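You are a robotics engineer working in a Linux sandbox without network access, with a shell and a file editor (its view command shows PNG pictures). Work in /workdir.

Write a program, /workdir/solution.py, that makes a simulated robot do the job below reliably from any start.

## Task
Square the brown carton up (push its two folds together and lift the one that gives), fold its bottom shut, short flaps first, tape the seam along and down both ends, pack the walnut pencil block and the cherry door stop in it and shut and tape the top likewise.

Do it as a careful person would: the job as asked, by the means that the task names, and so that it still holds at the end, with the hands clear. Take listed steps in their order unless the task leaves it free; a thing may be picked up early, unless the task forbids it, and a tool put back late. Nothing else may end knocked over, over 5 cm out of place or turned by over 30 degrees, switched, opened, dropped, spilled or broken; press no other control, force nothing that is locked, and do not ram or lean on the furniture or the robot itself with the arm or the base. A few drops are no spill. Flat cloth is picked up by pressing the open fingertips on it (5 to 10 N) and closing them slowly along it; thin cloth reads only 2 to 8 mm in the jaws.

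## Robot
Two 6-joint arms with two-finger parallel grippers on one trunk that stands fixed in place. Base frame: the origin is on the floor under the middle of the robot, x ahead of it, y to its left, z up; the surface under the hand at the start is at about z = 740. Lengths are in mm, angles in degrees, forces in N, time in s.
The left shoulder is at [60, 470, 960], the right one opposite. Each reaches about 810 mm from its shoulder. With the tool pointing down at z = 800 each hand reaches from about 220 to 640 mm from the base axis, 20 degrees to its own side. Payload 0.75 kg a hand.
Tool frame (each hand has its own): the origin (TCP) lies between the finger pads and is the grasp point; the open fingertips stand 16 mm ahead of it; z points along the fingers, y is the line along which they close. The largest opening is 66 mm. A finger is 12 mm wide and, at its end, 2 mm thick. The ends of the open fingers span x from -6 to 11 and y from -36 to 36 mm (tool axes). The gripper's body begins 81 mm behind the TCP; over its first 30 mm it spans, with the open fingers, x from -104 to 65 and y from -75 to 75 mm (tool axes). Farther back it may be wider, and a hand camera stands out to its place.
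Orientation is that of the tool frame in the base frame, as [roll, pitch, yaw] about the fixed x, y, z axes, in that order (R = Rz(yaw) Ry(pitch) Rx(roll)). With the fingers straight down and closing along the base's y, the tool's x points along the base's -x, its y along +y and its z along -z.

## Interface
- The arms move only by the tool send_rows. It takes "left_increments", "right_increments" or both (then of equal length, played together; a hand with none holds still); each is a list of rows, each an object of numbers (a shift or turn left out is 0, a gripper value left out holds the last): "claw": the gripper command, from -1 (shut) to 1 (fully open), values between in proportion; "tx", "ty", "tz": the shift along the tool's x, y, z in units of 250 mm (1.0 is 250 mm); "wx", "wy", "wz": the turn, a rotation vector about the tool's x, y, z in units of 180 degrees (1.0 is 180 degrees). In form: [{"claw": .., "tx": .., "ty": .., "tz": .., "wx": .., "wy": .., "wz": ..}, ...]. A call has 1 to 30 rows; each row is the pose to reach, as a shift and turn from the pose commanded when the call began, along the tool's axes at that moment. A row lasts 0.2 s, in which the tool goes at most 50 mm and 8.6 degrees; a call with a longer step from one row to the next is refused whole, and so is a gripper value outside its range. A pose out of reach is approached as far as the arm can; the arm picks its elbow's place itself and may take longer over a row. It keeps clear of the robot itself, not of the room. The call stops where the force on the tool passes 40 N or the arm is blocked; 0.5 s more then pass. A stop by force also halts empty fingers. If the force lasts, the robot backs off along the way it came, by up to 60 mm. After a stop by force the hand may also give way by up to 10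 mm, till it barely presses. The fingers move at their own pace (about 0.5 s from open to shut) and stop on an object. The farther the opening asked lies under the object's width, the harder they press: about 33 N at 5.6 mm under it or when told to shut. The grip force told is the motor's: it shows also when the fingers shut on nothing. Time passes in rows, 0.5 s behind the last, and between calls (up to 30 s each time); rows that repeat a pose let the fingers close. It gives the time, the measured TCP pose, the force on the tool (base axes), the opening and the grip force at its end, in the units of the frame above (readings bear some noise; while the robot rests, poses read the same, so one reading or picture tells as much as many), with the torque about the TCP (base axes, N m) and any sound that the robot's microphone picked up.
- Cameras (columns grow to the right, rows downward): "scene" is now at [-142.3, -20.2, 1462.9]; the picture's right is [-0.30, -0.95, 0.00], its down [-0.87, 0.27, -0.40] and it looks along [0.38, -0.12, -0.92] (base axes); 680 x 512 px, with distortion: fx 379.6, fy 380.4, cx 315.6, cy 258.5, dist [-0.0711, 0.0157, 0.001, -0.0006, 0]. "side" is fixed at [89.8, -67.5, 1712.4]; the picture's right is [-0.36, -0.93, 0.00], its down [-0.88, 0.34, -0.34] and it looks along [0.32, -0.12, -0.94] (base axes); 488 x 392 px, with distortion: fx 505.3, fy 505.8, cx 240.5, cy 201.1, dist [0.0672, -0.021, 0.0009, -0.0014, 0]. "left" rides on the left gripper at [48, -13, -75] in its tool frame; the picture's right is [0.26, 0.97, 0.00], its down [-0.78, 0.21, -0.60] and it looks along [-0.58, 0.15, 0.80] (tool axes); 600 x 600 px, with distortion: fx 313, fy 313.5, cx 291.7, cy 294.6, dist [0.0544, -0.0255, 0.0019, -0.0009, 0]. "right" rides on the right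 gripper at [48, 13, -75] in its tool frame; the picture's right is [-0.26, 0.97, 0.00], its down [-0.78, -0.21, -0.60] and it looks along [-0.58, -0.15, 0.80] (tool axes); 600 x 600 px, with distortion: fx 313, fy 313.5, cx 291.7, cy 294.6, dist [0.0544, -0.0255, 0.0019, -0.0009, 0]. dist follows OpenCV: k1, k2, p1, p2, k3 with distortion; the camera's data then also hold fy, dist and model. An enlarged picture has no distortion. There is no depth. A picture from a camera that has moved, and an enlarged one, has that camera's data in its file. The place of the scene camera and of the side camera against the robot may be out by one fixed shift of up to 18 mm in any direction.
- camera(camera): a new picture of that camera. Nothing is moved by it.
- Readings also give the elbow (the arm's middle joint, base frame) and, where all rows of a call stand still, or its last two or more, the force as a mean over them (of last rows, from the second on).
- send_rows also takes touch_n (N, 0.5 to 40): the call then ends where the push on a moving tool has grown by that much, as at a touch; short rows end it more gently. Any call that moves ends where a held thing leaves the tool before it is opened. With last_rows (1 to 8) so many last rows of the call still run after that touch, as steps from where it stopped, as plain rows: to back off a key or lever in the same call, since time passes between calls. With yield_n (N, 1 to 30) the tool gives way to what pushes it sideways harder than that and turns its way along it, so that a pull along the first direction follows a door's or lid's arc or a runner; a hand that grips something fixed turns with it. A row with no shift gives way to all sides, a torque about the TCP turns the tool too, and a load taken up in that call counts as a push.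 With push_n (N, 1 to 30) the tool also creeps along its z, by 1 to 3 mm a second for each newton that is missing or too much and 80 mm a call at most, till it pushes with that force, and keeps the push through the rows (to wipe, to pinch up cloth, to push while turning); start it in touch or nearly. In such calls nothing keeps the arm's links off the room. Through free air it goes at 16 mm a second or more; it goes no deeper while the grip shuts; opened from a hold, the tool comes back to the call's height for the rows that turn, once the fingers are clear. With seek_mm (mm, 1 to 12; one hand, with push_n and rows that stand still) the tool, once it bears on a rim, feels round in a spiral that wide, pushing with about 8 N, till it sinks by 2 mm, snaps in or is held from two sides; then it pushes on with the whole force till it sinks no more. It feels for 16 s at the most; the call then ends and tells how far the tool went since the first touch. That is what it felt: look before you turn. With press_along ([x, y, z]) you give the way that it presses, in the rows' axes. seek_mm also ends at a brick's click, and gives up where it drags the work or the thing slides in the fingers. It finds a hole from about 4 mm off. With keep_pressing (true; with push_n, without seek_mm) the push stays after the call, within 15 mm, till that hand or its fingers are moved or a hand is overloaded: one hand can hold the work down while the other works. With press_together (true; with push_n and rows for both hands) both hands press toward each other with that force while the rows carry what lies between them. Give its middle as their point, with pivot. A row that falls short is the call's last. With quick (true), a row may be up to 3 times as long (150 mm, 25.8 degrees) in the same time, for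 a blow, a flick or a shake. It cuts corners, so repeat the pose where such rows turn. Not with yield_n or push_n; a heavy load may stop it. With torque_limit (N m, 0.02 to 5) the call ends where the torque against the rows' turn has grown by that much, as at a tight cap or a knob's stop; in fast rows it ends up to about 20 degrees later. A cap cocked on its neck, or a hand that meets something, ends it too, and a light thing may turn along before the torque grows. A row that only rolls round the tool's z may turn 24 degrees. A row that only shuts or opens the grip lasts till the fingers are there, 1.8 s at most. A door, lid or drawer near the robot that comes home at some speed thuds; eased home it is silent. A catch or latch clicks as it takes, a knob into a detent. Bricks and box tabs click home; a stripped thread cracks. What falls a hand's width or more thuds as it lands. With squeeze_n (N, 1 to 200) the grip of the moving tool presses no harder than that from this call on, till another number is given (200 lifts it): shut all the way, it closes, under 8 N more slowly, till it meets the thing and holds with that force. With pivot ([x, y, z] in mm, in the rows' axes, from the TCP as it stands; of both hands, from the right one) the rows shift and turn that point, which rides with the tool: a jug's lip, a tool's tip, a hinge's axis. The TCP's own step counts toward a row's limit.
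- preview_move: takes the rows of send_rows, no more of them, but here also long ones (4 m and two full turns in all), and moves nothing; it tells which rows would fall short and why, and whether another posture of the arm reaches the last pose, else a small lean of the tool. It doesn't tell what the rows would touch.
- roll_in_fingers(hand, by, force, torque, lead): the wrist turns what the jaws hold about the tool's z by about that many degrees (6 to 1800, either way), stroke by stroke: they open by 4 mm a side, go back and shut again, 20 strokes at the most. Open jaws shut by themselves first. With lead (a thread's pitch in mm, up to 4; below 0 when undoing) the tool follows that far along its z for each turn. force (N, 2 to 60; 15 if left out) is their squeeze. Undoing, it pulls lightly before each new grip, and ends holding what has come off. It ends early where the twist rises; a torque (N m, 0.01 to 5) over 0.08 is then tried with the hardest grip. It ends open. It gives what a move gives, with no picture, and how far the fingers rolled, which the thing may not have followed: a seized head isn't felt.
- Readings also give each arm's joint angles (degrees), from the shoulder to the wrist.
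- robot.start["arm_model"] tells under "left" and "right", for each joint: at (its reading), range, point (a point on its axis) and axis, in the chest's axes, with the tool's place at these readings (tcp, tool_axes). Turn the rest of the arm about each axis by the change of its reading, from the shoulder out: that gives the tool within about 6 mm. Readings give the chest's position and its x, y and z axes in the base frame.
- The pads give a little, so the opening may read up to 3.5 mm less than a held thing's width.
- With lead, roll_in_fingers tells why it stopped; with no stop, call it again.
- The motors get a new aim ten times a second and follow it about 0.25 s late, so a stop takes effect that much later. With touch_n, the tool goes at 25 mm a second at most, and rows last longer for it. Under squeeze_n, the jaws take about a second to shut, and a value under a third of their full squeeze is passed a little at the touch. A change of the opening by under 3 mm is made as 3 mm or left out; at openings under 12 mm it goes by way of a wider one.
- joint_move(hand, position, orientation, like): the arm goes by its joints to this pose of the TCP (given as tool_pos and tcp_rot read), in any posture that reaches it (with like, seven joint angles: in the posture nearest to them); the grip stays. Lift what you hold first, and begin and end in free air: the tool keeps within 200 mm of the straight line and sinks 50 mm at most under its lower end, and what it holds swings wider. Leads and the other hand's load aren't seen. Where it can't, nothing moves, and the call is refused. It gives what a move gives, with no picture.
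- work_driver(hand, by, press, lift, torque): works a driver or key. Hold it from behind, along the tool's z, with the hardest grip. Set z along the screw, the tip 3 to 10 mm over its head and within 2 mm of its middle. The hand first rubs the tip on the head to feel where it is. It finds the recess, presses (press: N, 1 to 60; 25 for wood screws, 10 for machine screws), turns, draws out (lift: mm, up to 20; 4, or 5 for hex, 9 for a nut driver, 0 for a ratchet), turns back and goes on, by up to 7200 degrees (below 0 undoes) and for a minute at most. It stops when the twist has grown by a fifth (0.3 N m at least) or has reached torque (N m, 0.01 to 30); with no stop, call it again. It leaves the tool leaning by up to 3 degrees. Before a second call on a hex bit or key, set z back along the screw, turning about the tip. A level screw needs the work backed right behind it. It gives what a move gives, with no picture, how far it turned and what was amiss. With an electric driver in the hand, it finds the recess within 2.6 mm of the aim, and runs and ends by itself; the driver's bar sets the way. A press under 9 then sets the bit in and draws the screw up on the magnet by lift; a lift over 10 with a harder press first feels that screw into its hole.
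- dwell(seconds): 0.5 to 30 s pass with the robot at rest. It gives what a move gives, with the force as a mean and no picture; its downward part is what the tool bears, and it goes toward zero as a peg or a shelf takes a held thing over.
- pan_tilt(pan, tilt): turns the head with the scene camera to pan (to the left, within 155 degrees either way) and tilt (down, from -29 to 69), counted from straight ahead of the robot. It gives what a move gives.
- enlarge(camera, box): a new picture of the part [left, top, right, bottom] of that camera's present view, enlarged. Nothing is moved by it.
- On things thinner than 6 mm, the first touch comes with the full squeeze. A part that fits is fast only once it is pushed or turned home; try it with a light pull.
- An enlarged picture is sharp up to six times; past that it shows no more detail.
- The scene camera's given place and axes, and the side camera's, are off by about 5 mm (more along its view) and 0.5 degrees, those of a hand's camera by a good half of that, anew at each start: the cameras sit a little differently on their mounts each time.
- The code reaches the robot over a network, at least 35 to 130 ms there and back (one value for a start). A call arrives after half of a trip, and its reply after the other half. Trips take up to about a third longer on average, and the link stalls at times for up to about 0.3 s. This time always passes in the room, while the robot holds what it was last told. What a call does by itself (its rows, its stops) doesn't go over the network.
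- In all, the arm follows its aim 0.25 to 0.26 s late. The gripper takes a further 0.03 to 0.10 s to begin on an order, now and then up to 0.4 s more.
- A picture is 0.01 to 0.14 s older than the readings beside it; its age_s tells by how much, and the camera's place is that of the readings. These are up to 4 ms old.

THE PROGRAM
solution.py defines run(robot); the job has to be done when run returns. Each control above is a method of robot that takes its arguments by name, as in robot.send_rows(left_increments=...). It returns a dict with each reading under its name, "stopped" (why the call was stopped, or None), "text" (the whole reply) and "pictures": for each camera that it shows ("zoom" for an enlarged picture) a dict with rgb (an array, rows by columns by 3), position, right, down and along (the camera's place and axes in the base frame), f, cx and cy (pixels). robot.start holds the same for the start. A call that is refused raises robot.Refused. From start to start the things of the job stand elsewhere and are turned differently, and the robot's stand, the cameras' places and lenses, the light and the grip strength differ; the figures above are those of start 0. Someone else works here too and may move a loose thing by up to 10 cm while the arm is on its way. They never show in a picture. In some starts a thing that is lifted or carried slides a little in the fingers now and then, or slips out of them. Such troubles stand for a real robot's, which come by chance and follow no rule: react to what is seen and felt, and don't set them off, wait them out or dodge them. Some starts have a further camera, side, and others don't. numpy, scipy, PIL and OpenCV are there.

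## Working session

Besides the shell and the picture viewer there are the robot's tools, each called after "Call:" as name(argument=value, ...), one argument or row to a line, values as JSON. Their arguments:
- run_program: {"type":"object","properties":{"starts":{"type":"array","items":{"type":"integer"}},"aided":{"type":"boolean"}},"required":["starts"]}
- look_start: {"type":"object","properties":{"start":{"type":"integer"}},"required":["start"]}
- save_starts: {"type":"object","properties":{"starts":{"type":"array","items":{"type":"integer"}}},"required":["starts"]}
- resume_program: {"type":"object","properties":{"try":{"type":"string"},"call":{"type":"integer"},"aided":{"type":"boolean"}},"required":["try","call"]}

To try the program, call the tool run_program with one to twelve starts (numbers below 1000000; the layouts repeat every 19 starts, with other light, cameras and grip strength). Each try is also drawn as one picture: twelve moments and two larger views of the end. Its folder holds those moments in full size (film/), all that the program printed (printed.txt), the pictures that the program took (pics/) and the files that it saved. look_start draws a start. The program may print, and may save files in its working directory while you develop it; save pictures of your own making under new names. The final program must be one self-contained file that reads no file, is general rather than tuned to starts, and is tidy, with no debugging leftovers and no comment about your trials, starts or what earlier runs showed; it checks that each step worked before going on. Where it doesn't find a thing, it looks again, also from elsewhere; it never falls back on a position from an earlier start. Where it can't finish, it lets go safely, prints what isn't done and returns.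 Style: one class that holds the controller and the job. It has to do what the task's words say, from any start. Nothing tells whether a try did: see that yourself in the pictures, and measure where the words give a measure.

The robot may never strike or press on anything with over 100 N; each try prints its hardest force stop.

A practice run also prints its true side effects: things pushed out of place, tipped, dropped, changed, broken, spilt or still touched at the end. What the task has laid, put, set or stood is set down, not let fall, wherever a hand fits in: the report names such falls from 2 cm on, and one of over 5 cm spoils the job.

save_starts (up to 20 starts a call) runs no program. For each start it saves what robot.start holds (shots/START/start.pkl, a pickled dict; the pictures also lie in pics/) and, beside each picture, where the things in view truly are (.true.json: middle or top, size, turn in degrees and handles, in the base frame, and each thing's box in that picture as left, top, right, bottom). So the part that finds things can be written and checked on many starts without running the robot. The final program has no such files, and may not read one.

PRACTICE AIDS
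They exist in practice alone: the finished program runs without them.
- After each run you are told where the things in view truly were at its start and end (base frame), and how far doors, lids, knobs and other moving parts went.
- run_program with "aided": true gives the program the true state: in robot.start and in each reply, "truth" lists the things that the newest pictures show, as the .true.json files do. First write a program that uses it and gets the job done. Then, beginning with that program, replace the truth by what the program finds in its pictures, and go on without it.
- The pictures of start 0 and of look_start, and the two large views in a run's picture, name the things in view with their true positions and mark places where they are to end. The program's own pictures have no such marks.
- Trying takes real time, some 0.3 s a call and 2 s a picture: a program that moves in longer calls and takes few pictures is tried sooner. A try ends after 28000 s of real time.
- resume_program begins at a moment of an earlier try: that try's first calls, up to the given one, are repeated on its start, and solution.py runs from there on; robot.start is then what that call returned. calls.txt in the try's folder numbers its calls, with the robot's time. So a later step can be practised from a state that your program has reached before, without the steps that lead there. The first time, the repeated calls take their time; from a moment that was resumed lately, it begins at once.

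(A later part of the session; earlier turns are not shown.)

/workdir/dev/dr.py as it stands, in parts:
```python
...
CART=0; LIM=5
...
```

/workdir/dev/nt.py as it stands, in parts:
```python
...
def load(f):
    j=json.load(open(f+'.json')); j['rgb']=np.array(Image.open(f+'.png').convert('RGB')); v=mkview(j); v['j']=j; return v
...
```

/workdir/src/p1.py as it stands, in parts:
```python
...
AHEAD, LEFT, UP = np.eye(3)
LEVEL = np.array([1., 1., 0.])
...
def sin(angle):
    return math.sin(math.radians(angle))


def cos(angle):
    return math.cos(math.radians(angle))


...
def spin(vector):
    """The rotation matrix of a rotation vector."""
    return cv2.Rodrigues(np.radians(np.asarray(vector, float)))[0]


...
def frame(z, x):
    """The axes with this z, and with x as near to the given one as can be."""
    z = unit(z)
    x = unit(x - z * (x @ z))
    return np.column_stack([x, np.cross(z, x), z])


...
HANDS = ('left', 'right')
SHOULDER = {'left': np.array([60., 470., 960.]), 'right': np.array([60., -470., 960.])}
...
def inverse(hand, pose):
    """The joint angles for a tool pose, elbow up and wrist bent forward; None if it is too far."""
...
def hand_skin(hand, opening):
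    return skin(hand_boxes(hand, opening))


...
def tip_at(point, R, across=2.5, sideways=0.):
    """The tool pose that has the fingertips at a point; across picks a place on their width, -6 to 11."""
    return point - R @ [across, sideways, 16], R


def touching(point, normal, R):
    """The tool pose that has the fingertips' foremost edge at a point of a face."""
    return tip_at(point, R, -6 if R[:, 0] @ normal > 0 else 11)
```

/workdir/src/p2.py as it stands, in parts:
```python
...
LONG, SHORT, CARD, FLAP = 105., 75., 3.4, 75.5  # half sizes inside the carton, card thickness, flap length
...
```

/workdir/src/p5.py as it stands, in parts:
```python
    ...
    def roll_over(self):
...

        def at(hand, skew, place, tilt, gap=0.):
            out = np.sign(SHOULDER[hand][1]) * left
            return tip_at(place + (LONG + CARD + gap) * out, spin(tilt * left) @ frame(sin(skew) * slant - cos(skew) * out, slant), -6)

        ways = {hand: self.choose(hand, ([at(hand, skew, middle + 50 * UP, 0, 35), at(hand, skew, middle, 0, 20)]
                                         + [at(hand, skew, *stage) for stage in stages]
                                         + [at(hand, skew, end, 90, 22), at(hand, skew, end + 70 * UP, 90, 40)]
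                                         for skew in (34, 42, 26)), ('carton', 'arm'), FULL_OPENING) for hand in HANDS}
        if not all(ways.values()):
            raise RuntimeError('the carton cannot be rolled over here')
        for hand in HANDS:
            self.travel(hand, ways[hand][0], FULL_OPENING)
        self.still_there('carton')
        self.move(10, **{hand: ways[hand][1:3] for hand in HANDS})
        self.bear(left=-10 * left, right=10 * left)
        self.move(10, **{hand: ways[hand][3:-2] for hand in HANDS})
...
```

```bash
cd /workdir; cat src/p6.py; cat dev/b.sh; cat dev/dv.py
```

```text
    # ------------------------------------------------------------ shutting the flaps

    def flaps(self, **slack):
        return mouth(self.find('carton', **dict(folds=2., flaps=10., **slack)))

    def crease_short_flaps(self):
        """Pinch each short flap and bend it in; pushing on upright ones would fold the whole carton flat."""
        for side in ('left', 'right'):
            flaps = self.flaps()
            flap = flaps[side]
            if flap['angle'] > 12:
                continue

            def at(angle, back, lean, aside):
                point, edgeward, _ = on_flap(flap, angle, 42 + back, -CARD / 2)
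                return tip_at(point + 18 * aside, frame(sin(lean) * aside - cos(lean) * edgeward, -aside))

            angles = np.linspace(flap['angle'], 55, 7)
            way = self.choose('right', ([at(angles[0], 58, *hold)] + [at(angle, 0, *hold) for angle in angles]
                                        + [at(26, 0, *hold), at(26, 70, *hold)]
                                        for hold in itertools.product((8, 16, 0, 24), (flaps['far']['out'], flaps['near']['out']))),
                              (flap['index'] + 3,), 50)
            if not way:
                raise RuntimeError('a short flap is out of reach')
            self.travel('right', way[0], 50)
            self.still_there('carton')
            self.move(12, right=way[1])
            self.grasp('right', .8, 8)
            self.move(8, {'right': -3 * UP}, right=way[2:-2])
            self.move(10, {'right': 0 * UP}, right=way[-2])
            self.grip(right=36.)
            self.expect({flap['index']: 23})
            self.move(15, right=way[-1])

    def fold_short_flaps(self):
        """Push both short flaps in at once, and so far that they stay nearly level."""
        for peak in (120, 132, None):
            flaps = self.flaps()
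            if min(flaps[hand]['angle'] for hand in HANDS) > 64:
                return
            if not peak:
                raise RuntimeError('the short flaps spring open')

            def at(hand, angle, off=0.):
                point, _, normal = on_flap(flaps[hand], angle, np.interp(angle, (80, 130), (58, 48)), off)
                return touching(point, normal, pointing(heading(-flaps[hand]['out']), np.interp(angle, (70, 125), (40, 58))))

            start = min(flaps[hand]['angle'] for hand in HANDS)
            for hand in HANDS:
                self.travel(hand, at(hand, start, 22), 30)
            self.still_there('carton', flaps=10.)
            for angles in np.split(np.linspace(start, peak, 12), 3):
                self.move(8, {hand: -5 * on_flap(flaps[hand], angles[-1], 0)[2] for hand in HANDS},
                          **{hand: [at(hand, angle) for angle in angles] for hand in HANDS})
            self.expect({flaps[hand]['index']: peak - 42 for hand in HANDS})
            self.relax(**{hand: [at(hand, 100), at(hand, 75), at(hand, 50, 50)] for hand in HANDS})

    def fold_long_flaps(self):
        """Hold the short flaps down, fold the long ones over them, and leave the left hand holding both shut."""
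        flaps = self.flaps()
        near, far, left = flaps['near'], flaps['far'], flaps['left']['out']
        if near['angle'] < 20:
            self.fold_near_flap(flaps)

        def pushing(angle, axes, off=0.):
            point, _, normal = on_flap(far, angle, np.interp(angle, (45, 90), (62, 48)), off)
            return touching(point - 15 * left, normal, axes)

        angles = np.linspace(far['angle'], 90, 9)
        way = self.choose('right', ([pushing(angles[0], axes, 22)] + [pushing(angle, axes) for angle in angles]
                                    for bearing in (140, 125, 155) for dip in (50, 60, 40) for axes in [pointing(bearing, dip)]),
                          ('carton',), 0)
        if not way:
            raise RuntimeError('the far flap is out of reach')
        self.travel('right', way[0], 0)
        for part, angle in ((way[1:4], angles[2]), (way[4:7], angles[5]), (way[7:], 90)):
            self.move(8, {'right': -5 * on_flap(far, angle, 0)[2]}, right=part)
        self.press(right=-9 * UP)
        self.expect({far['index']: 90, flaps['left']['index']: 90, flaps['right']['index']: 90})
        if not self.opening['left']:
            self.grip(left=30.)
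            self.nudge(15, left=-75 * self.aim('left')[1][:, 2])
            self.expect({near['index']: 42})
        self.hold_shut()
        self.relax(right=shifted(self.aim('right'), 60 * UP - 30 * left))

    def fold_near_flap(self, flaps):
        """With the right hand on the short flaps, the left pinches the near long flap at its end and folds it over them."""
        near, left = flaps['near'], flaps['left']['out']
        hold = tip_at((flaps['left']['hinge'] + flaps['right']['hinge']) / 2 + 25 * flaps['far']['out'], frame(-UP, near['out']))

        def at(angle, back=0.):
            point, edgeward, _ = on_flap(near, angle, 38, -CARD / 2)
            axes = frame(-cos(30) * left - sin(30) * edgeward, -edgeward)
            return tip_at(point + 72 * left - back * axes[:, 2], axes)

        self.travel('right', shifted(hold, 60 * UP), FULL_OPENING)
        self.travel('left', at(near['angle'], 70), 46)
        self.still_there('carton', flaps=10.)
        self.move(8, {'right': -6 * UP}, right=shifted(hold, -8 * UP))
        self.expect({flaps[hand]['index']: 95 for hand in HANDS})
        self.move(12, left=at(near['angle']))
        self.grasp('left', .8, 8)
        self.move(8, left=[at(angle) for angle in np.linspace(near['angle'], 76, 7)[1:]])
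        self.relax(20, right=shifted(hold, 110 * UP + 8 * flaps['far']['out']))
        self.move(8, left=at(58))
        self.expect({near['index']: 58})

    def hold_shut(self):
        """Press the left hand's open fingertips on both long flaps, near the carton's left end."""
        flaps = self.flaps()
        near, left = flaps['near'], flaps['left']['out']
        axes = pointing(heading(-left), 35)

        def at(angle, off=0.):
            point = on_flap(near, angle, np.interp(angle, (30, 90), (58, 42.5)), off)[0]
            return tip_at(point + 82 * left, axes, 11, -34)

        start = min(near['angle'], flaps['far']['angle'], 88)
        self.travel('left', shifted(at(start, 14), 14 * UP), FULL_OPENING)
        self.move(7, {'left': -5 * UP}, left=[at(angle) for angle in np.linspace(start, 90, 5)])
        self.press(left=-20 * UP)
        self.expect({near['index']: 90, flaps['far']['index']: 90})

    # ------------------------------------------------------------ taping

    def see_held(self, hand, pivots=(0,), cameras=('scene',)):
        """Note how the held thing sits in the fingers; it may have swung about the line along which they close."""
        (name, pose), tool = self.held[hand], self.pose(hand)
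        views, tried = [self.view(camera, self.things[name]) for camera in (hand,) + cameras], []
        for pivot in pivots:
            guess = dict(self.things[name], pose=compose(tool, swung(pose, np.zeros(3), pivot * LEFT)))
            turns = tool[1] * [2., 5., 2.]
            spread = np.block([[tool[1] * [4., 1.5, 4.], np.cross(np.radians(turns.T), guess['pose'][0] - tool[0]).T], [np.zeros((3, 3)), turns]])
            tried.append(self.fitted(views, guess, spread))
        thing, match = max(tried, key=lambda found: found[1])
        if match < .8 * LEAST_MATCH[name]:
            raise RuntimeError('the %s is not to be seen in the hand' % name)
        self.things[name], self.held[hand] = thing, (name, compose(invert(tool), thing['pose']))

    def pick(self, hand, name, way, opening, least, most):
        """Come along a way to a thing, and take hold of it."""
        self.travel(hand, way[0], opening)
        self.still_there(name)
        self.move(10, **{hand: way[1]})
        self.settle(hand)
        self.grasp(hand, least, most)
        self.held[hand] = name, compose(invert(self.pose(hand)), self.things[name]['pose'])

    def gun_pivot(self):
        """How far the gun has swung in the fingers: 0 across them as it lay, 90 in line with them."""
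        nose = self.held['right'][1][1][:, 0]
        return heading((-nose[0], nose[2]))

    def take_gun(self):
        """Take the tape gun by its handle, and let it swing down till it is in line with the fingers."""
        if not self.holds('right'):
            gun = self.find('tape gun')
            if not self.gun_home or self.steps(self.gun_home, gun['pose'], 25, 12) > 1:
                self.gun_home = gun['pose']
            hold = tip_at(compose(gun['pose'], (HANDLE, np.eye(3)))[0] * LEVEL + (TABLE + 8) * UP, pointing(heading(gun['pose'][1][:, 0]), 90))
            self.pick('right', 'tape gun', [shifted(hold, 65 * UP), hold], 56, 14, 30)
            self.nudge(14, right=290 * UP + 20 * gun['pose'][1][:, 0])
            self.see_held('right', range(0, 81, 10), ())
        for _ in range(5):
            short = 90 - self.gun_pivot()
            if short < 4:
                return
            self.move(8, right=(self.aim('right')[0], self.aim('right')[1] @ spin(-min(short, 40) * LEFT)))
            self.see_held('right', np.linspace(0, min(short, 40), 4), ())
        raise RuntimeError('the tape gun does not swing into line')

    def put_gun_back(self):
        """Set the gun's nose on the table, and lower its handle while it swings back in the fingers."""
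        if not self.holds('right'):
            return
        self.see_held('right', (-10, 0, 10), ())
        pivot, nose = self.gun_pivot(), compose(self.gun_home, (NOSE, np.eye(3)))[0]
        way = [compose(swung(self.gun_home, nose, 52 * share * self.gun_home[1][:, 1]),
                       invert(swung(self.held['right'][1], np.zeros(3), (share - 1) * pivot * LEFT))) for share in np.linspace(1, 0, 9)]
        self.travel('right', shifted(way[0], 45 * UP))
        self.move(8, right=way[0])
        self.held['right'] = None
        self.things['tape gun'] = dict(self.things['tape gun'], pose=self.gun_home)
        self.move(10, right=way[1:])
        self.grip(right=56.)
        self.nudge(20, right=90 * UP)
        self.park('right')

    def tape_half(self):
        """Tape the seam from its middle to the right end and down that wall, and tear the tape off."""
        flaps = self.flaps()
        if min(flaps[side]['angle'] for side in ('near', 'far')) < 82:
            raise RuntimeError('the long flaps are not shut')
        out = flaps['right']['out']
        edge = (flaps['near']['hinge'] + flaps['far']['hinge']) / 2 + (LONG + CARD) * out + CARD / 2 * UP

        def at(point, tilt):
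            axes = spin(tilt * np.cross(UP, out)) @ np.column_stack([-UP, -out, np.cross(UP, out)])
            return compose((point - axes @ ROLLER, axes), invert(self.held['right'][1]))

        start = edge - (LONG + CARD + 9) * out + ROLLER_RADIUS * UP
        self.travel('right', at(start + 35 * UP, 20))
        self.see_held('right')
        self.move(8, right=at(start + 16 * UP, 20))
        self.settle('right')
        self.move(5, right=at(start, 20))
        edge = edge + self.press(right=-8 * UP)['right']
        self.sounds = ''
        self.move(6, {'right': 2 * out - 8 * UP}, right=at(edge + ROLLER_RADIUS * UP, 20))
        for angle in (30, 60, 90):
            normal = cos(angle) * UP + sin(angle) * out
            self.move(8, {'right': -8 * normal}, right=at(edge + ROLLER_RADIUS * normal, 20 + .72 * angle))
        edge = edge + self.press(right=-8 * out)['right']
        end = edge + ROLLER_RADIUS * out - 52 * UP
        self.move(5, right=at(end, 85))
        self.relax(8, right=at(end + 70 * out, 85))
        for away in (110, 150, 190):
            if 'snap' not in self.sounds:
                self.move(8, right=at(end + away * out, 85))
        if 'snap' not in self.sounds:
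            raise RuntimeError('the tape did not tear off')
        self.relax(left=shifted(self.aim('left'), 70 * UP))
        self.park('left')

    def turn_end_for_end(self):
        self.swivel(heading(self.things['carton']['pose'][1][:, 0]) + 180 - wrap(heading(self.things['carton']['pose'][1][:, 0]) + 90, 180), self.standing_place())
#!/bin/bash
# b.sh 'python settings' [run/state]
cd /workdir; cat src/p[1-9].py dev/dv.py > solution.py
echo "STATE=None; TRACE=(); PEEK=(); QUIET=(); UNTIL=(99,0); $1" >> solution.py
if [ -n "$2" ]; then echo "STATE='$(base64 -w0 runs/$2.pkl)'" >> solution.py; python3 -c "import pickle;print('call',pickle.load(open('runs/$2.pkl','rb'))['n'])"; fi
python3 -c "import ast;ast.parse(open('/workdir/solution.py').read())"


import pickle, base64, traceback, time
from PIL import Image
np.set_printoptions(precision=1,suppress=True,linewidth=220)
TRUE={'carton':'brown carton','pencil block':'walnut pencil block','door stop':'cherry door stop','tape gun':'red tape gun','leaflet':'carton leaflet'}
FL=['brown carton left wall']+['brown carton %s %s flap'%(w,e) for e in('bottom','top') for w in('front','back','left','right')]
def ii(v): return str(np.rint(np.asarray(v,float)).astype(int).tolist()).replace(' ','')
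class Dev(CartonPacker):
    def __init__(s,robot):
        s.n=0; s.truth={}; s.at=(0,0); s.rgb=None; s.k=0
        super().__init__(robot)
        if STATE:
            s.__dict__.update(pickle.loads(base64.b64decode(STATE)))
    def call(s,control,**a):
        s.n+=1; old=s.sounds; r=super().call(control,**a)
        if s.sounds!=old and old[-30:]!=s.sounds[-30:]: print('   ',s.n,s.sounds[len(old):][:80])
        for o in r.get('truth') or []: s.truth[o['name']]=dict(o,n=s.n)
        if control in('camera','enlarge'): s.rgb=r['pictures']['zoom' if control=='enlarge' else a['camera']]['rgb']
        if r.get('stopped'): print('STOP',s.n,r['stopped'])
        return r
    def view(s,*a,**k):
        v=super().view(*a,**k); v['rgb']=s.rgb; return v
    def overlay(s,v,th,name):
        im=v['rgb'].copy(); p=probe(v,lambda x,_:(th,s.camera_pose(v)),np.zeros(1),np.ones((1,1)))
        if p:
            for uv,t,h in zip(p['pixels'],p['along'],polish([p],np.zeros(1),1.5)[2]):
                a,b=[tuple(((uv+k*t)*16).astype(int).tolist()) for k in(-2,2)]; cv2.line(im,a,b,(0,255,255) if h>.3 else (255,0,255),1,cv2.LINE_AA,4)
        cv2.putText(im,name,(5,20),0,.6,(255,255,0),2); Image.fromarray(im).save('v%s.jpg'%name,quality=88)
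    def fitted(s,views,thing,spread):
        r=super().fitted(views,thing,spread); s.last=(views,)+r; return r
    def err(s,th):
        T=s.truth; name=th['name']; t=T.get(TRUE[name])
        if name=='carton':
            P=part_poses(th); e=[P[k][0]-T['brown carton %s wall'%w]['centre'] for k,w in((1,'back'),(2,'left'),(3,'right')) if T.get('brown carton %s wall'%w,{}).get('n',-9)>=s.n-2]
            return 'at %s yaw %d bends %s true %s err %s'%(ii(middle_of(th)),heading(th['pose'][1][:,0]),ii(th['bends']),s.angles(),' '.join(map(ii,e[-2:])))
        return 'at %s yaw %d'%(ii(th['pose'][0]),heading(th['pose'][1][:,0]))+(' err %s %d tilt %d/%d'%(ii(th['pose'][0]-t['centre']),wrap(heading(th['pose'][1][:,0])-t['yaw'],180),math.degrees(math.acos(np.clip(th['pose'][1][2,2],-1,1))),t['tilt']) if t and t['n']>=s.n-2 else '')
    def angles(s): return '['+','.join(str(round(s.truth[k]['now'])) if k in s.truth and s.truth[k]['n']>=s.n-2 else '?' for k in FL)+']'
    def see(s,name,*a,**k):
        ok=super().see(name,*a,**k); views,th,m=s.last
        print('  %d see %s %.2f%s'%(s.n,name,m,'' if ok else ' FAIL'),s.err(th))
        for v in views: s.overlay(v,th,'%04d%s'%(s.n,v['camera'][0]))
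        return ok
    def calibrate(s,c):
        super().calibrate(c); print('  cal',s.errors[:15],s.errors[15:30],s.errors[30:]); print('  ',s.err(s.things['carton']))
    def follow(s,tracks,push=None,opening=None):
        super().follow(tracks,push,opening)
        if s.step_name in TRACE and sys._getframe(1).f_code.co_name not in('travel','settle'):
            f=sys._getframe(1)
            while f.f_code.co_name in('move','nudge','bear','grip','relax','press','grasp'): f=f.f_back
            if f.f_code.co_name in QUIET: return
            if PEEK and f.f_code.co_name in PEEK:
                s.call('camera',camera='scene'); Image.fromarray(s.rgb).save('p%04d.jpg'%s.n,quality=88)
            print('    %d %s:%d'%(s.n,f.f_code.co_name,f.f_lineno-f.f_code.co_firstlineno),*['%s%s o%s F%s w%d'%(h[0].upper(),ii(s.tip(h,s.pose(h))),ii(s.overshoot(h)),ii(s.reading[h+'_ft_force']),s.width(h)) for h in tracks],s.angles() if PEEK and f.f_code.co_name in PEEK else '')
    def save(s,tag):
        d={k:v for k,v in s.__dict__.items() if k not in('robot','rgb','last')}; d['reading']={k:v for k,v in s.reading.items() if k not in('pictures','truth')}
        if s.overview: d['overview']=dict(s.overview,rgb=None,log=np.zeros(s.overview['log'].shape[:2]+(0,)))
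        pickle.dump(d,open('s_%s.pkl'%tag,'wb'))
    def go(s):
        for i,(words,*steps) in enumerate(s.plan()):
            for j,step in enumerate(steps):
                if (i,j)<s.at: continue
                s.at=(i,j); s.step_name=getattr(step,'func',step).__name__; s.save('%d_%d'%(i,j)); print('== %d_%d %s call %d t %.0f cpu %.0f'%(i,j,s.step_name,s.n,s.reading['clock'],time.process_time()))
                if (i,j)>=UNTIL: return
                try: step()
                except (RuntimeError,s.robot.Refused):
                    print(''.join(traceback.format_exc().splitlines(True)[-7:])); s.call('camera',camera='scene'); print(s.angles()); Image.fromarray(s.rgb).save('fail.jpg'); return
        s.at=(99,0); s.save('end'); print('== end call',s.n,s.reading['clock'])
import sys
def run(robot): Dev(robot).go()
```

```bash
cd /workdir; cat dev/dr.py; cat dev/mont.py; ls runs | tail -70
```

```text
import sys,pickle,glob,traceback,time
exec(compile(''.join(open(f).read() for f in sorted(glob.glob('/workdir/src/p[1-9].py'))),'job','exec'))
np.set_printoptions(precision=1,suppress=True,linewidth=220)
LAY=pickle.load(open('/workdir/dev/lay.pkl','rb'))
def ii(v): return str(np.rint(np.asarray(v,float)).astype(int).tolist()).replace(' ','')
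class Rob:
    Refused=KeyError
    def __init__(s,n): s.start={k:v for k,v in pickle.load(open(f'/workdir/shots/{n}/start.pkl','rb')).items() if k!='pictures'}
    def __getattr__(s,k): return lambda **a:dict(stopped=None,text='heard: rip snap')
class Dry(CartonPacker):
    def __init__(s,n): super().__init__(Rob(n)); s.lay=LAY[n]; s.worst={}; s.rows=0
    def view(s,*a): return None
    def see(s,name,*a,**k): return True
    def find(s,name,**k):
        if name not in s.things: s.things[name]=lying(name,*s.lay[name])
        return s.things[name]
    def calibrate(s,c): pass
    def see_held(s,h,pivots=(0,),cameras=()):
        name,pose=s.held[h]; pv=list(pivots)
        s.held[h]=name,swung(pose,np.zeros(3),(50 if len(pv)>5 else pv[-1] if len(pv)==4 else 0)*LEFT); s.call('dwell')
    def pick(s,h,name,*a): s.target=name; super().pick(h,name,*a)
    def grasp(s,h,a,b): s.grip(**{h:0.}); s.reading[h+'_gripper_width']=(a+b)/2
    def follow(s,tracks,push=None,opening=None):
        s.opening.update(opening or {}); f=sys._getframe(1)
        while f.f_code.co_name in('move','nudge','bear','grip','relax','press','grasp','travel','park'): f=f.f_back
        key='%s:%d'%(f.f_code.co_name,f.f_lineno-f.f_code.co_firstlineno); N=max(map(len,tracks.values())); s.rows+=N+3
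        for k in sorted(set(list(range(0,N,2))+[N-1])):
            for h,t in tracks.items():
                s.goal[h]=t[min(k,len(t)-1)]; s.reading[h+'_joint angles']=np.insert(s.goal[h],2,0)
                if not s.held[h] and h in(opening or {}): s.reading[h+'_gripper_width']=s.opening[h]
            s.call('dwell')
            for h in tracks:
                q=[s.goal[h]]; m=dict(joint=leeway(q[0]),pitch=q[0][4]-4)
                m['arm']=s.clearances(h,q,s.arm_boxes(HANDS[h=='left']))[0]/2
                m['things']=s.clearances(h,q,[BASE_PLATE]+s.thing_boxes('carton',s.holds(h),getattr(s,'target',None)))[0]/2
                body=hand_skin(h,round(s.opening[h])); body=body[body[:,2]<-30]; p,R=s.pose(h)
                m['body']=distance([body@R.T+p],[TABLE_TOP]+(boxes_of(s.things['carton']) if 'carton' in s.things and CART else []))[0]/2
                for kk,v in m.items():
                    v=v*2 if kk in('arm','things','body') else v
                    if v<(LIM*2 if kk in('arm','things','body') else LIM): s.worst[(key,h[0],kk)]=min(v,s.worst.get((key,h[0],kk),99))
        s.push.update(push or {})
CART=0; LIM=5
if __name__=='__main__':
    exec(sys.argv[2] if len(sys.argv)>2 else '')
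    allw={}
    for n in eval(sys.argv[1]):
        d=Dry(n); t0=time.time(); out=[]
        try:
            for words,*steps in d.plan():
                for st in steps:
                    st(); nm=getattr(st,'func',st).__name__
                    if nm in('bring_near','stand_up','roll_over'): out.append(ii(middle_of(d.things['carton'])[:2]))
        except RuntimeError as e:
            tb=traceback.extract_tb(e.__traceback__); out.append('FAIL %s %s'%(e,['%s:%d'%(t.name,t.lineno) for t in tb[1:]]))
        print(n,'%.0fs rows %d'%(time.time()-t0,d.rows),*out)
        for k,v in d.worst.items(): allw.setdefault(k,[]).append((round(v),n))
    for k,v in allw.items(): print(*k,len(v),sorted(v)[:4])
import sys
from PIL import Image, ImageDraw
def mont(files,out='/tmp/m.png',cols=3,w=660):
    ims=[Image.open(f).convert('RGB') for f in files]
    ims=[i.resize((w,int(i.height*w/i.width)),Image.LANCZOS) for i in ims]
    h=max(i.height for i in ims); rows=(len(ims)+cols-1)//cols
    W=Image.new('RGB',(w*min(cols,len(ims)),h*rows))
    for k,i in enumerate(ims):
        ImageDraw.Draw(i).text((4,4),files[k].split('/')[-1],fill=(255,255,0))
        W.paste(i,((k%cols)*w,(k//cols)*h))
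    W.save(out)
if __name__=='__main__':
    mont(sys.argv[3:],cols=int(sys.argv[1]),w=int(sys.argv[2]))
002_start4
003_start14
004_start14
005_start14
006_start15
007_start15
008_start15
009_start14
010_start14
011_start14
012_start15
013_start15
014_start15
015_start15
016_start15
017_start15
018_start15
019_start15
020_start15
021_start15
022_start15
023_start15
024_start15
025_start15
026_start15
027_start15
028_start15
029_start15
030_start15
031_start15
032_start15
033_start15
034_start15
035_start15
036_start15
037_start15
038_start15
039_start15
040_start15
041_start15
042_start15
043_start15
044_start15
045_start15
046_start15
047_start15
048_start15
049_start15
050_start15
051_start6
052_start6
053_start15
054_start15
055_start15
056_start15
057_start15
058_start15
059_start15
059_start3
060_start10
```

```bash
cd /workdir; grep -n "def turn" -A42 dev/*.py | head -150; cat dev/mk.sh dev/m.sh
```

```text
dev/core.py:275:def turn(d,O,u,F,zend,xend,t0=0,gam=34,W=66,sgn=1):
dev/core.py-276-    u=unit([u[0],u[1],0]); w=np.cross(UP,u); g=math.radians(gam); m=(sgn*w-UP)/math.sqrt(2)
dev/core.py-277-    def hand(h,O,phi,gap,F=0):
dev/core.py-278-        s=1 if h=='left' else -1; z=s*u*math.cos(g)+m*math.sin(g); R=frame(z,x=m); Q=rot(u,-sgn*phi)
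dev/core.py-279-        p,R=tcp(O-s*u*(108.5+gap),Q@R,(11,0,16) if False else (-6,0,16))
dev/core.py-280-        return give(h,p,R,s*u*F,ik(h,p,R,br=-1)) if F else (p,R)
dev/core.py-281-    O=np.array(O,float); E=np.array([xend,O[1],zend])
dev/core.py-282-    d.mv2(hand('left',O+[0,0,90],0,45),hand('right',O+[0,0,90],0,45),claw=claw(W),br=-1)
dev/core.py-283-    d.go2(hand('left',O,0,22),hand('right',O,0,22),v=20)
dev/core.py-284-    e={h:d.pose(h)[0]-d.cmd[h][0] for h in SH}; print('err',e)
dev/core.py-285-    def both(O,phi,gap,F=0): return [(p-e[h]*[1,0,1],R) for h in SH for p,R in [hand(h,O,phi,gap,F)]]
dev/core.py-286-    d.go2(*both(O,0,0),v=5); d.go2(*both(O,0,0,F),v=5); d.show('clamp')
dev/core.py-287-    top=np.array([(O[0]+xend)/2,O[1],905.])
dev/core.py-288-    way=[(O+(top-O)*f,phi) for f,phi in((.25,0),(.5,6),(.75,18),(1,35),(1,55))]+[(top+(E-top)*f,phi) for f,phi in((.2,70),(.45,82),(.6,90))]
dev/core.py-289-    for i,(X,phi) in enumerate(way):
dev/core.py-290-        d.go2(*both(X,phi,0,F),v=12,w=4)
dev/core.py-291-        if i in(0,4,7): look(d); print(phi,*box(d)[0:1],box(d)[1][:,1]*100,ang(d,'left wall'),d.r['left_ft_force'],d.r['right_ft_force'])
dev/core.py-292-    d.go2(*both(E,90,0,F),v=5); look(d); print('down',box(d)[0],box(d)[1][:,1]*100); d.show()
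dev/core.py-293-    d.go2(*both(E,90,0,2),v=3); d.go2(*both(E,90,25),v=5); d.go2(*both(E+[0,0,60],90,70),v=20)
dev/core.py-294-    look(d); print('free',box(d)[0],box(d)[1][:,1]*100); d.walls()
dev/core.py-295-
dev/core.py-296-def rate(h,poses,br):
dev/core.py-297-    Q=[ik(h,p,R,br=br) for p,R in poses]
dev/core.py-298-    if any(q is None for q in Q): return -99
dev/core.py-299-    Q=np.array(Q); U=np.degrees(np.unwrap(np.radians(Q),axis=0))
dev/core.py-300-    return min(margin(h,q) for q in U)
dev/core.py-301-def standup(d,end,goal,zfin):
dev/core.py-302-    """pinch the upper flap at the near mouth, hang the tube, stand it at goal"""
dev/core.py-303-    look(d); O,B=box(d); u=unit([B[0,0],B[1,0],0]); w=np.cross(UP,u)
dev/core.py-304-    zt=740+155; edge=O-w*(126 if end=='bottom' else 126); edge[2]=zt
dev/core.py-305-    def R(b,u=u,g=22):
dev/core.py-306-        w=np.cross(UP,u); b,g=math.radians(b),math.radians(g)
dev/core.py-307-        return frame((w*math.cos(b)-UP*math.sin(b))*math.cos(g)-u*math.sin(g),-(w*math.sin(b)+UP*math.cos(b)))
dev/core.py-308-    d.mv('right',tcp(edge-w*30+UP*50,R(22)),claw=1,br=1)
dev/core.py-309-    d.go('right',tcp(edge-w*22+UP*6,R(22)),v=15); e=d.pose('right')[0]-d.cmd['right'][0]
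dev/core.py-310-    d.go('right',tcp(edge+w*34-UP*4-e,R(22)),v=10); d.show('in',['right'])
dev/core.py-311-    p0=d.cmd['right'][0]
dev/core.py-312-    d.play(right=[(p0+UP*10*f,R(22),1-2*f) for f in np.linspace(0.15,1,7)]+[(p0+UP*10,R(22),-1)]*2); d.show('shut',['right']); look(d); d.walls()
dev/core.py-313-    if d.r['right_gripper_width']<1: raise RuntimeError('miss')
dev/core.py-314-    g=np.array([goal[0],goal[1],0.]); U=np.array([0,-1.,0]); tip=d.cmd['right'][0]+16*R(22)[:,2]
dev/core.py-315-    d.go('right',tcp([g[0]-60,(tip[1]+g[1])/2,985],R(50,unit(u+U))),tcp(g+[40,0,1005],R(75,U)),tcp(g+[77,0,995],R(90,U)),v=15,w=4); look(d); print('hang',box(d)[0],box(d)[1][:,1]*100); d.walls()
dev/core.py-316-    dz=np.clip(box(d)[0][2]-zfin,0,40)
dev/core.py-317-    d.go('right',d.cmd['right'][0]-UP*(dz+10),v=6); look(d); print('down',box(d)[0],box(d)[1][:,1]*100); d.show('',['right']); d.walls()
--
dev/core.py:485:def turn2(d,goal,dpsi,z):
dev/core.py-486-    look(d); O,B=box(d); O=O*[1,1,0]; u=unit(B[:,0]*[1,1,0]); w=np.cross(UP,u); goal=np.array([*goal,0.])
dev/core.py-487-    C=[a*u+b*w for a in(-85,0,85) for b in(-52,0,52) if a or b]; want=rot(UP,103-dpsi/2)[:,0]
dev/core.py-488-    r=max(C,key=lambda v:unit(v)@want+np.linalg.norm(v)/1500); Rs={'left':ori(-68,42),'right':ori(50,55)}
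dev/core.py-489-    def at(t,h): return [tcp(O+(goal-O)*t+sg*rot(UP,dpsi*t)@r+UP*(z+h),Rs[k],(11,0,16)) for k,sg in(('left',1),('right',-1))]
dev/core.py-490-    d.mv2(*at(0,60),claw=-1,br=1); d.go2(*at(0,22),v=15); e=[d.pose(h)[0]-d.cmd[h][0] for h in SH]
dev/core.py-491-    d.go2(*[(p-x,R) for (p,R),x in zip(at(0,-6),e)],v=7); press(d,9,SH); e=[d.cmd[h][0]-q[0] for h,q in zip(SH,at(0,0))]
dev/core.py-492-    T=np.linspace(0,1,25)[1:]; d.play(**{h:[(at(t,0)[i][0]+e[i],Rs[h]) for t in T] for i,h in enumerate(SH)}); rep(d,'turned')
dev/core.py-493-    d.go2(*[d.cmd[h][0]+UP*90 for h in SH],v=15); rep(d,'free')
dev/core.py-494-def inline(d):
dev/core.py-495-    d.pic('scene'); g=d.truth['red tape gun']; gc=np.array(g['centre']); G=rot(UP,g['yaw']); R=ori(g['yaw'],90,0)
dev/core.py-496-    tip=gc+G@[-87,-17,0]; tip[2]=748; P,R=tcp(tip,R,(2.5,0,16)); d.v['Rt']=R.T@G
dev/core.py-497-    d.mv('right',(P+UP*130,R),claw=claw(56),br=1); d.go('right',P+UP*50,v=20); e=settle(d,'right',(P+UP*50,R))
dev/core.py-498-    d.go('right',P+e,v=10); d.grip('right',-1,n=5); X=P+UP*300+G@[20,0,0]; d.go('right',X,v=15); E=90
dev/core.py-499-    for i in range(4):
dev/core.py-500-        d.pic('scene'); d.pic('right'); Gun(d).fit(); T=d.v['Rt']; rel=math.degrees(math.atan2(T[0,0],T[2,0])); print('rel',E,rel)
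dev/core.py-501-        if abs(rel)<3: break
dev/core.py-502-        E+=rel; d.go('right',(X,ori(g['yaw'],E)),w=4)
dev/core.py-503-def swivel(d,goal,dpsi,z,sq=8):
dev/core.py-504-    """one stroke; returns the angle it tried"""
dev/core.py-505-    look(d); O,B=box(d); O=O*[1,1,0]; a=hd(B[:,0]); goal=np.array([*goal,0.]); C=[]
dev/core.py-506-    for k in range(4):
dev/core.py-507-        f=(a+90*k)%360
dev/core.py-508-        if 52<=f<=152: C.append((abs(np.clip(f+dpsi,55,150)-f)-.01*abs(f-100),f,np.clip(f+dpsi,55,150),108.5 if k%2==0 else 78.5))
dev/core.py-509-    _,f0,f1,half=max(C)
dev/core.py-510-    def at(t,gap,h=0):
dev/core.py-511-        f=f0+(f1-f0)*t; n=rot(UP,f)[:,0]; X=O+(goal-O)*t+UP*(z+h)
dev/core.py-512-        return [tcp(X+n*(half+gap),ori(-72+.45*(f-108),49),(-6,0,16)),tcp(X-n*(half+gap),ori(50+.55*(f-50),42),(-6,0,16))]
dev/core.py-513-    d.mv2(*at(0,30,95),claw=-1,br=1); d.go2(*at(0,22),v=20); e=[d.pose(h)[0]-d.cmd[h][0] for h in SH]
dev/core.py-514-    f=lambda *a:[(p-x,R) for (p,R),x in zip(at(*a),e)]
dev/core.py-515-    d.go2(*f(0,-sq),v=6)
dev/core.py-516-    if d.r['stopped']: raise RuntimeError('stop')
dev/core.py-517-    rep(d,'clamp'); T=np.linspace(0,1,25)[1:]; d.play(**{h:[f(t,-sq)[i] for t in T] for i,h in enumerate(SH)}); rep(d,'turned %d'%(f1-f0))
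dev/core.py-518-    d.go2(*f(1,22),v=6); d.go2(*f(1,35,120),v=25); rep(d,'free'); O,B=box(d)
dev/core.py-519-    return (hd(B[:,0])-a+180)%360-180
#!/bin/bash
# mk.sh eN.py [state.pkl]
cd /workdir/dev; cat core.py "$1" > ../solution.py
if [ -n "$2" ]; then echo "STATE='$(base64 -w0 /workdir/runs/$2.pkl)'" >> ../solution.py; fi
python3 -c "import ast;ast.parse(open('/workdir/solution.py').read())"
#!/bin/bash
# m.sh cols width names...  (latest run)
cd /workdir; R=$(ls -d runs/* | tail -1); c=$1; w=$2; shift 2; F=""
for n in "$@"; do [ -f $R/$n.png ] && F="$F $R/$n.png"; done
rm -f /tmp/m.png; echo $F; python3 dev/mont.py $c $w $F
```

View /workdir/start0/pics/000_scene.png

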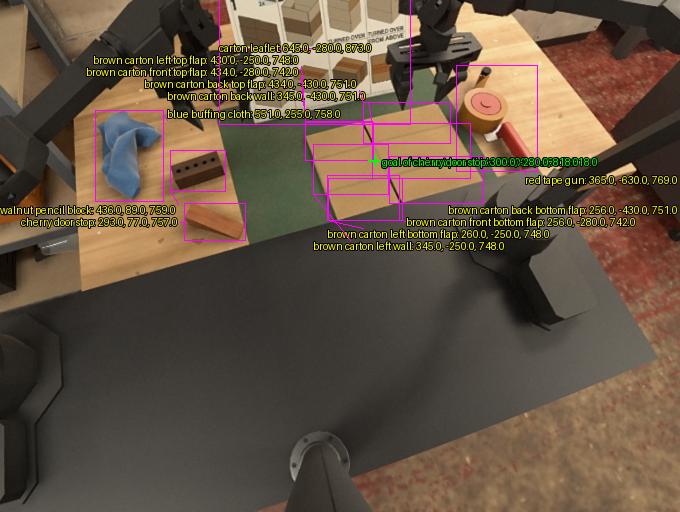

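```bash
cd /workdir; cat > dev/r1.py <<'E'
exec(open('/workdir/dev/dr.py').read().split("CART=0; LIM=5")[0]); CART=0; LIM=5
left=LEFT
def poses(hand,skew,ma,sg,mid=np.array([395,-150,792.]),end=np.array([395,-150,818.])):
    top=(mid+end)/2*LEVEL+905*UP
    st=[(mid+s*(top-mid),t) for s,t in ((0,0),(.25,0),(.5,6),(.75,18),(1,35),(1,55))]+[(top+s*(end-top),t) for s,t in((.2,70),(.45,82),(.6,90),(1,90))]
    out=np.sign(SHOULDER[hand][1])*left; slant=cos(ma)*AHEAD-sin(ma)*UP
    return [tip_at(p+108.4*out,spin(t*left)@frame(sin(skew)*slant-cos(skew)*out,sg*slant),-6*sg) for p,t in st]
for h in HANDS:
    print(h); print(np.array([inverse(h,p) for p in poses(h,34,45,1)]))
for h in HANDS:
  for sg in(1,-1):
    for ma in(20,32,45,60,75):
        row=[]
        for sk in(20,27,34,42,50,58,66):
            P=poses(h,sk,ma,sg); Q=[inverse(h,p) for p in P]
            if any(q is None for q in Q): row.append('   far   '); continue
            Q=np.array(Q); low=min((hand_skin(h,66)@R.T+p)[:,2].min() for p,R in P)-740
            row.append('%3d/%3d/%3d'%(min(map(leeway,Q)),np.abs(np.diff(Q,axis=0)).max(),low))
        print(h,sg,ma,*row)
E
python3 dev/r1.py; python3 -c "
import pickle;s=pickle.load(open('shots/0/start.pkl','rb'));print([ (j['range']) for j in s['arm_model']['left']['joints']] if 'joints' in s['arm_model']['left'] else s['arm_model']['left'])"
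```

```text
left
[[  52.4   45.4  102.5  160.8   35.7  140.6]
 [  52.4   41.   103.8  159.2   32.7  142.6]
 [  51.5   36.2  103.2  147.4   26.6  158.6]
 [  49.4   32.4   99.8  115.3   22.6 -160.9]
 [  46.3   31.1   92.7   80.2   30.7 -113.2]
 [  42.8   35.8   84.1   71.    45.5  -88.8]
 [  40.6   42.1   77.8   71.7   55.6  -78. ]
 [  39.1   48.6   72.5   73.9   62.9  -70.9]
 [  38.3   53.1   68.6   75.6   67.6  -65.8]
 [  38.3   57.4   67.5   76.9   66.9  -69.2]]
right
[[   6.6   34.8  138.6  119.5   63.4  135.9]
 [   6.6   28.2  140.2  117.1   61.   140.9]
 [   6.4   20.4  139.5  108.7   56.   156.8]
 [   5.9   13.7  135.3   92.4   53.1 -175.2]
 [   5.3   11.1  127.2   73.8   58.3 -142. ]
 [   4.7   16.6  118.1   63.8   68.5 -118.3]
 [   4.3   24.2  112.1   60.6   75.7 -106.3]
 [   4.1   31.6  107.2   59.5   81.1  -98.4]
 [   4.    36.4  103.9   59.1   84.9  -93.1]
 [   4.    41.6  103.    59.5   82.7  -96.7]]
left 1 20  -3/327/-17  -4/322/-13  -2/310/-10   0/287/ -5   1/133/ -1  13/ 77/  1  11/ 51/  4
left 1 32   8/328/ -9  10/318/ -3   3/300/  2   0/334/  8   1/151/ 10   8/ 65/ 11    far   
left 1 45   2/337/  2   6/331/  7  12/319/ 11  -1/284/ 12   3/178/ 13    far       far   
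left 1 60   0/347/  8   0/343/ 16  -1/337/ 17  -3/319/ 19 -10/324/ 20    far       far   
left 1 75   8/ 25/  5   4/ 24/  8   0/ 24/ 11  -7/ 20/ 14    far       far       far   
left -1 20  15/ 32/-17   9/ 41/-13  -2/ 54/-10   0/287/ -5   1/235/ -1  11/289/  1   7/313/  4
left -1 32  17/ 31/-12  15/ 41/ -3   3/ 59/  2   0/334/  8   1/217/ 10   8/301/ 11    far   
left -1 45  14/ 31/-23  14/ 38/-10  12/ 47/  3  -1/ 75/ 12   3/187/ 13    far       far   
left -1 60  11/ 28/-30   9/ 31/-14   6/ 36/  1   1/ 40/ 18 -10/ 73/ 20    far       far   
left -1 75   8/ 25/-32   4/ 24/-15   0/ 24/  3  -7/ 20/ 14    far       far       far   
right 1 20   2/334/-17   0/331/-13  -3/327/-10  -1/315/ -5   6/302/ -1   0/277/  1   1/216/  4
right 1 32   3/332/ -9   8/328/ -3  12/323/  2  11/315/  8  11/302/ 10   4/280/ 11   0/326/ 12
right 1 45  -2/332/  2  -4/335/  7   0/332/ 11   5/325/ 12  15/314/ 13  15/293/ 15  -3/240/ 16
right 1 60  -1/339/  8  -4/336/ 16  -2/343/ 17   3/339/ 19   5/332/ 20   4/319/ 22   2/290/ 24
right 1 75  -4/355/  5  -2/ 23/  8   0/ 22/ 11   5/ 22/ 14  12/ 21/ 17  10/ 21/ 20   5/ 22/ 22
right -1 20  21/ 28/-17  23/ 31/-13  25/ 36/-10  26/ 44/ -5  15/ 57/ -1   0/ 82/  1   1/216/  4
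right -1 32  24/ 27/-12  27/ 31/ -3  30/ 36/  2  31/ 44/  8  20/ 57/ 10   4/ 79/ 11   0/326/ 12
right -1 45  26/ 27/-23  27/ 29/-10  28/ 33/  3  28/ 37/ 12  28/ 45/ 13  15/ 66/ 15  -3/119/ 16
right -1 60  22/ 25/-30  23/ 26/-14  22/ 27/  1  21/ 30/ 18  20/ 34/ 20  18/ 40/ 22   6/ 69/ 24
right -1 75  19/ 23/-32  18/ 23/-15  17/ 22/  3  15/ 22/ 14  12/ 21/ 17  10/ 21/ 20   5/ 22/ 22
{'at': [57.62, 44.91, 0.01, 34.35, 0.11, 101.85, 57.27], 'range': [[-175.0, 175.0], [-104.0, 70.0], [0.0, 0.0], [2.0, 178.0], [-175.0, 175.0], [-105.0, 126.0], [-175.0, 175.0]], 'point': [[60.0, 470.0, -48.0], [60.0, 470.0, 0.0], [60.0, 470.0, 0.0], [196.0, 255.5, 170.4], [301.2, 89.6, 207.7], [353.8, 6.6, 226.3], [352.6, 8.2, 121.6]], 'axis': [[0.0, 0.0, -1.0], [0.8445, 0.5355, 0.0], [0.0, 0.0, 0.0], [0.8445, 0.5355, 0.0], [-0.5261, 0.8297, -0.1864], [0.8447, 0.5352, -0.002], [0.012, -0.0152, 0.9998]], 'slides': [False, False, False, False, False, False, False], 'tcp': [351.5, 9.6, 26.6], 'tool_axes': [[-0.9999, 0.0056, 0.0113], [0.0058, 0.9999, 0.0152], [-0.0112, 0.0152, -0.9998]]}
```

```bash
cd /workdir; sed -i 's/mid=np.array(\[395,-150,792.\])/mid=np.array([395,-150,866.])/' dev/r1.py; sed -i 's/for sg in(1,-1):/for sg in(-1,):/; s/(20,27,34,42,50,58,66)/(10,15,20,25,30,35,42)/' dev/r1.py; python3 dev/r1.py | tail -10
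```

```text
left -1 20  16/ 24/-29  17/ 27/-18  19/ 32/ -6  14/ 38/  5   5/ 46/ 18  -4/ 56/ 31   1/286/ 49
left -1 32  15/ 24/-24  16/ 26/-14  17/ 30/ -4  17/ 35/  6  12/ 44/ 18   2/ 58/ 30   1/327/ 43
left -1 45  14/ 23/-14  14/ 25/ -5  14/ 28/  2  14/ 32/ 12  13/ 37/ 21  12/ 42/ 31   0/ 78/ 38
left -1 60  12/ 22/  3  12/ 23/  9  11/ 25/ 14  10/ 26/ 18   8/ 27/ 23   6/ 30/ 27   1/ 32/ 32
left -1 75  11/ 21/  1   9/ 21/  3   8/ 22/  5   5/ 21/  7   3/ 20/  9   0/ 18/ 11  -7/ 15/ 14
right -1 20  25/ 22/-29  28/ 24/-18  31/ 25/ -6  33/ 27/  5  34/ 30/ 18  31/ 33/ 31  27/ 39/ 49
right -1 32  24/ 22/-24  26/ 23/-14  28/ 24/ -4  30/ 26/  6  32/ 29/ 18  32/ 32/ 30  29/ 38/ 43
right -1 45  23/ 21/-14  25/ 22/ -5  26/ 23/  2  27/ 25/ 12  27/ 26/ 21  28/ 28/ 31  28/ 31/ 38
right -1 60  22/ 20/  3  22/ 21/  9  22/ 21/ 14  23/ 22/ 18  22/ 23/ 23  22/ 23/ 27  21/ 23/ 32
right -1 75  20/ 20/  1  20/ 20/  3  19/ 20/  5  18/ 20/  7  18/ 19/  9  16/ 19/ 11  15/ 17/ 14
```

```bash
cd /workdir; python3 - <<'E'
s=open('src/p5.py').read()
s=s.replace("return tip_at(place + (LONG + CARD + gap) * out, spin(tilt * left) @ frame(sin(skew) * slant - cos(skew) * out, slant), -6)",
"return touching(place + (LONG + CARD + gap) * out, out, spin(tilt * left) @ frame(sin(skew) * slant - cos(skew) * out, -slant))")
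s=s.replace("for skew in (34, 42, 26))","for skew in (32, 27, 38))")
open('src/p5.py','w').write(s)
E
python3 dev/dr.py 'range(0,19,3)'; dev/b.sh "TRACE=('pop_open','square'); PEEK=('lean_over',); QUIET=('pop_open',); UNTIL=(6,0)" 060_start10/s_4_0
```

```text
0 5s rows 2764 [395,-265] [395,-150] FAIL the carton cannot be rolled over here ['roll_over:1269']
3 15s rows 5236 [395,-235] [395,-150] [395,-150] [395,-150]
6 7s rows 2982 [370,-310] [395,-160] FAIL the carton cannot be rolled over here ['roll_over:1269']
9 19s rows 5235 [395,-175] [395,-150] [395,-150] [395,-150]
12 8s rows 2821 [370,-250] [395,-150] FAIL the carton cannot be rolled over here ['roll_over:1269']
15 8s rows 2857 [395,-175] [395,-150] FAIL the carton cannot be rolled over here ['roll_over:1269']
18 14s rows 5072 [400,-240] [395,-150] [395,-150] [395,-150]
crease_short_flaps:19 r joint 6 [(4, 0), (4, 3), (4, 9), (4, 12)]
swivel:24 l joint 6 [(5, 0), (5, 3), (5, 9), (5, 12)]
roll_over:27 l things 1 [(8, 3)]
roll_over:29 l things 1 [(8, 3)]
swivel:29 l joint 3 [(3, 3), (3, 9), (3, 18)]
swivel:29 l pitch 3 [(3, 3), (3, 9), (3, 18)]
swivel:31 l things 3 [(7, 3), (7, 9), (7, 18)]
swivel:26 r joint 3 [(3, 3), (3, 9), (3, 18)]
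swivel:27 r joint 3 [(4, 3), (4, 9), (4, 18)]
put_gun_back:8 r joint 4 [(3, 6), (4, 9), (4, 12), (4, 15)]
call 114
```

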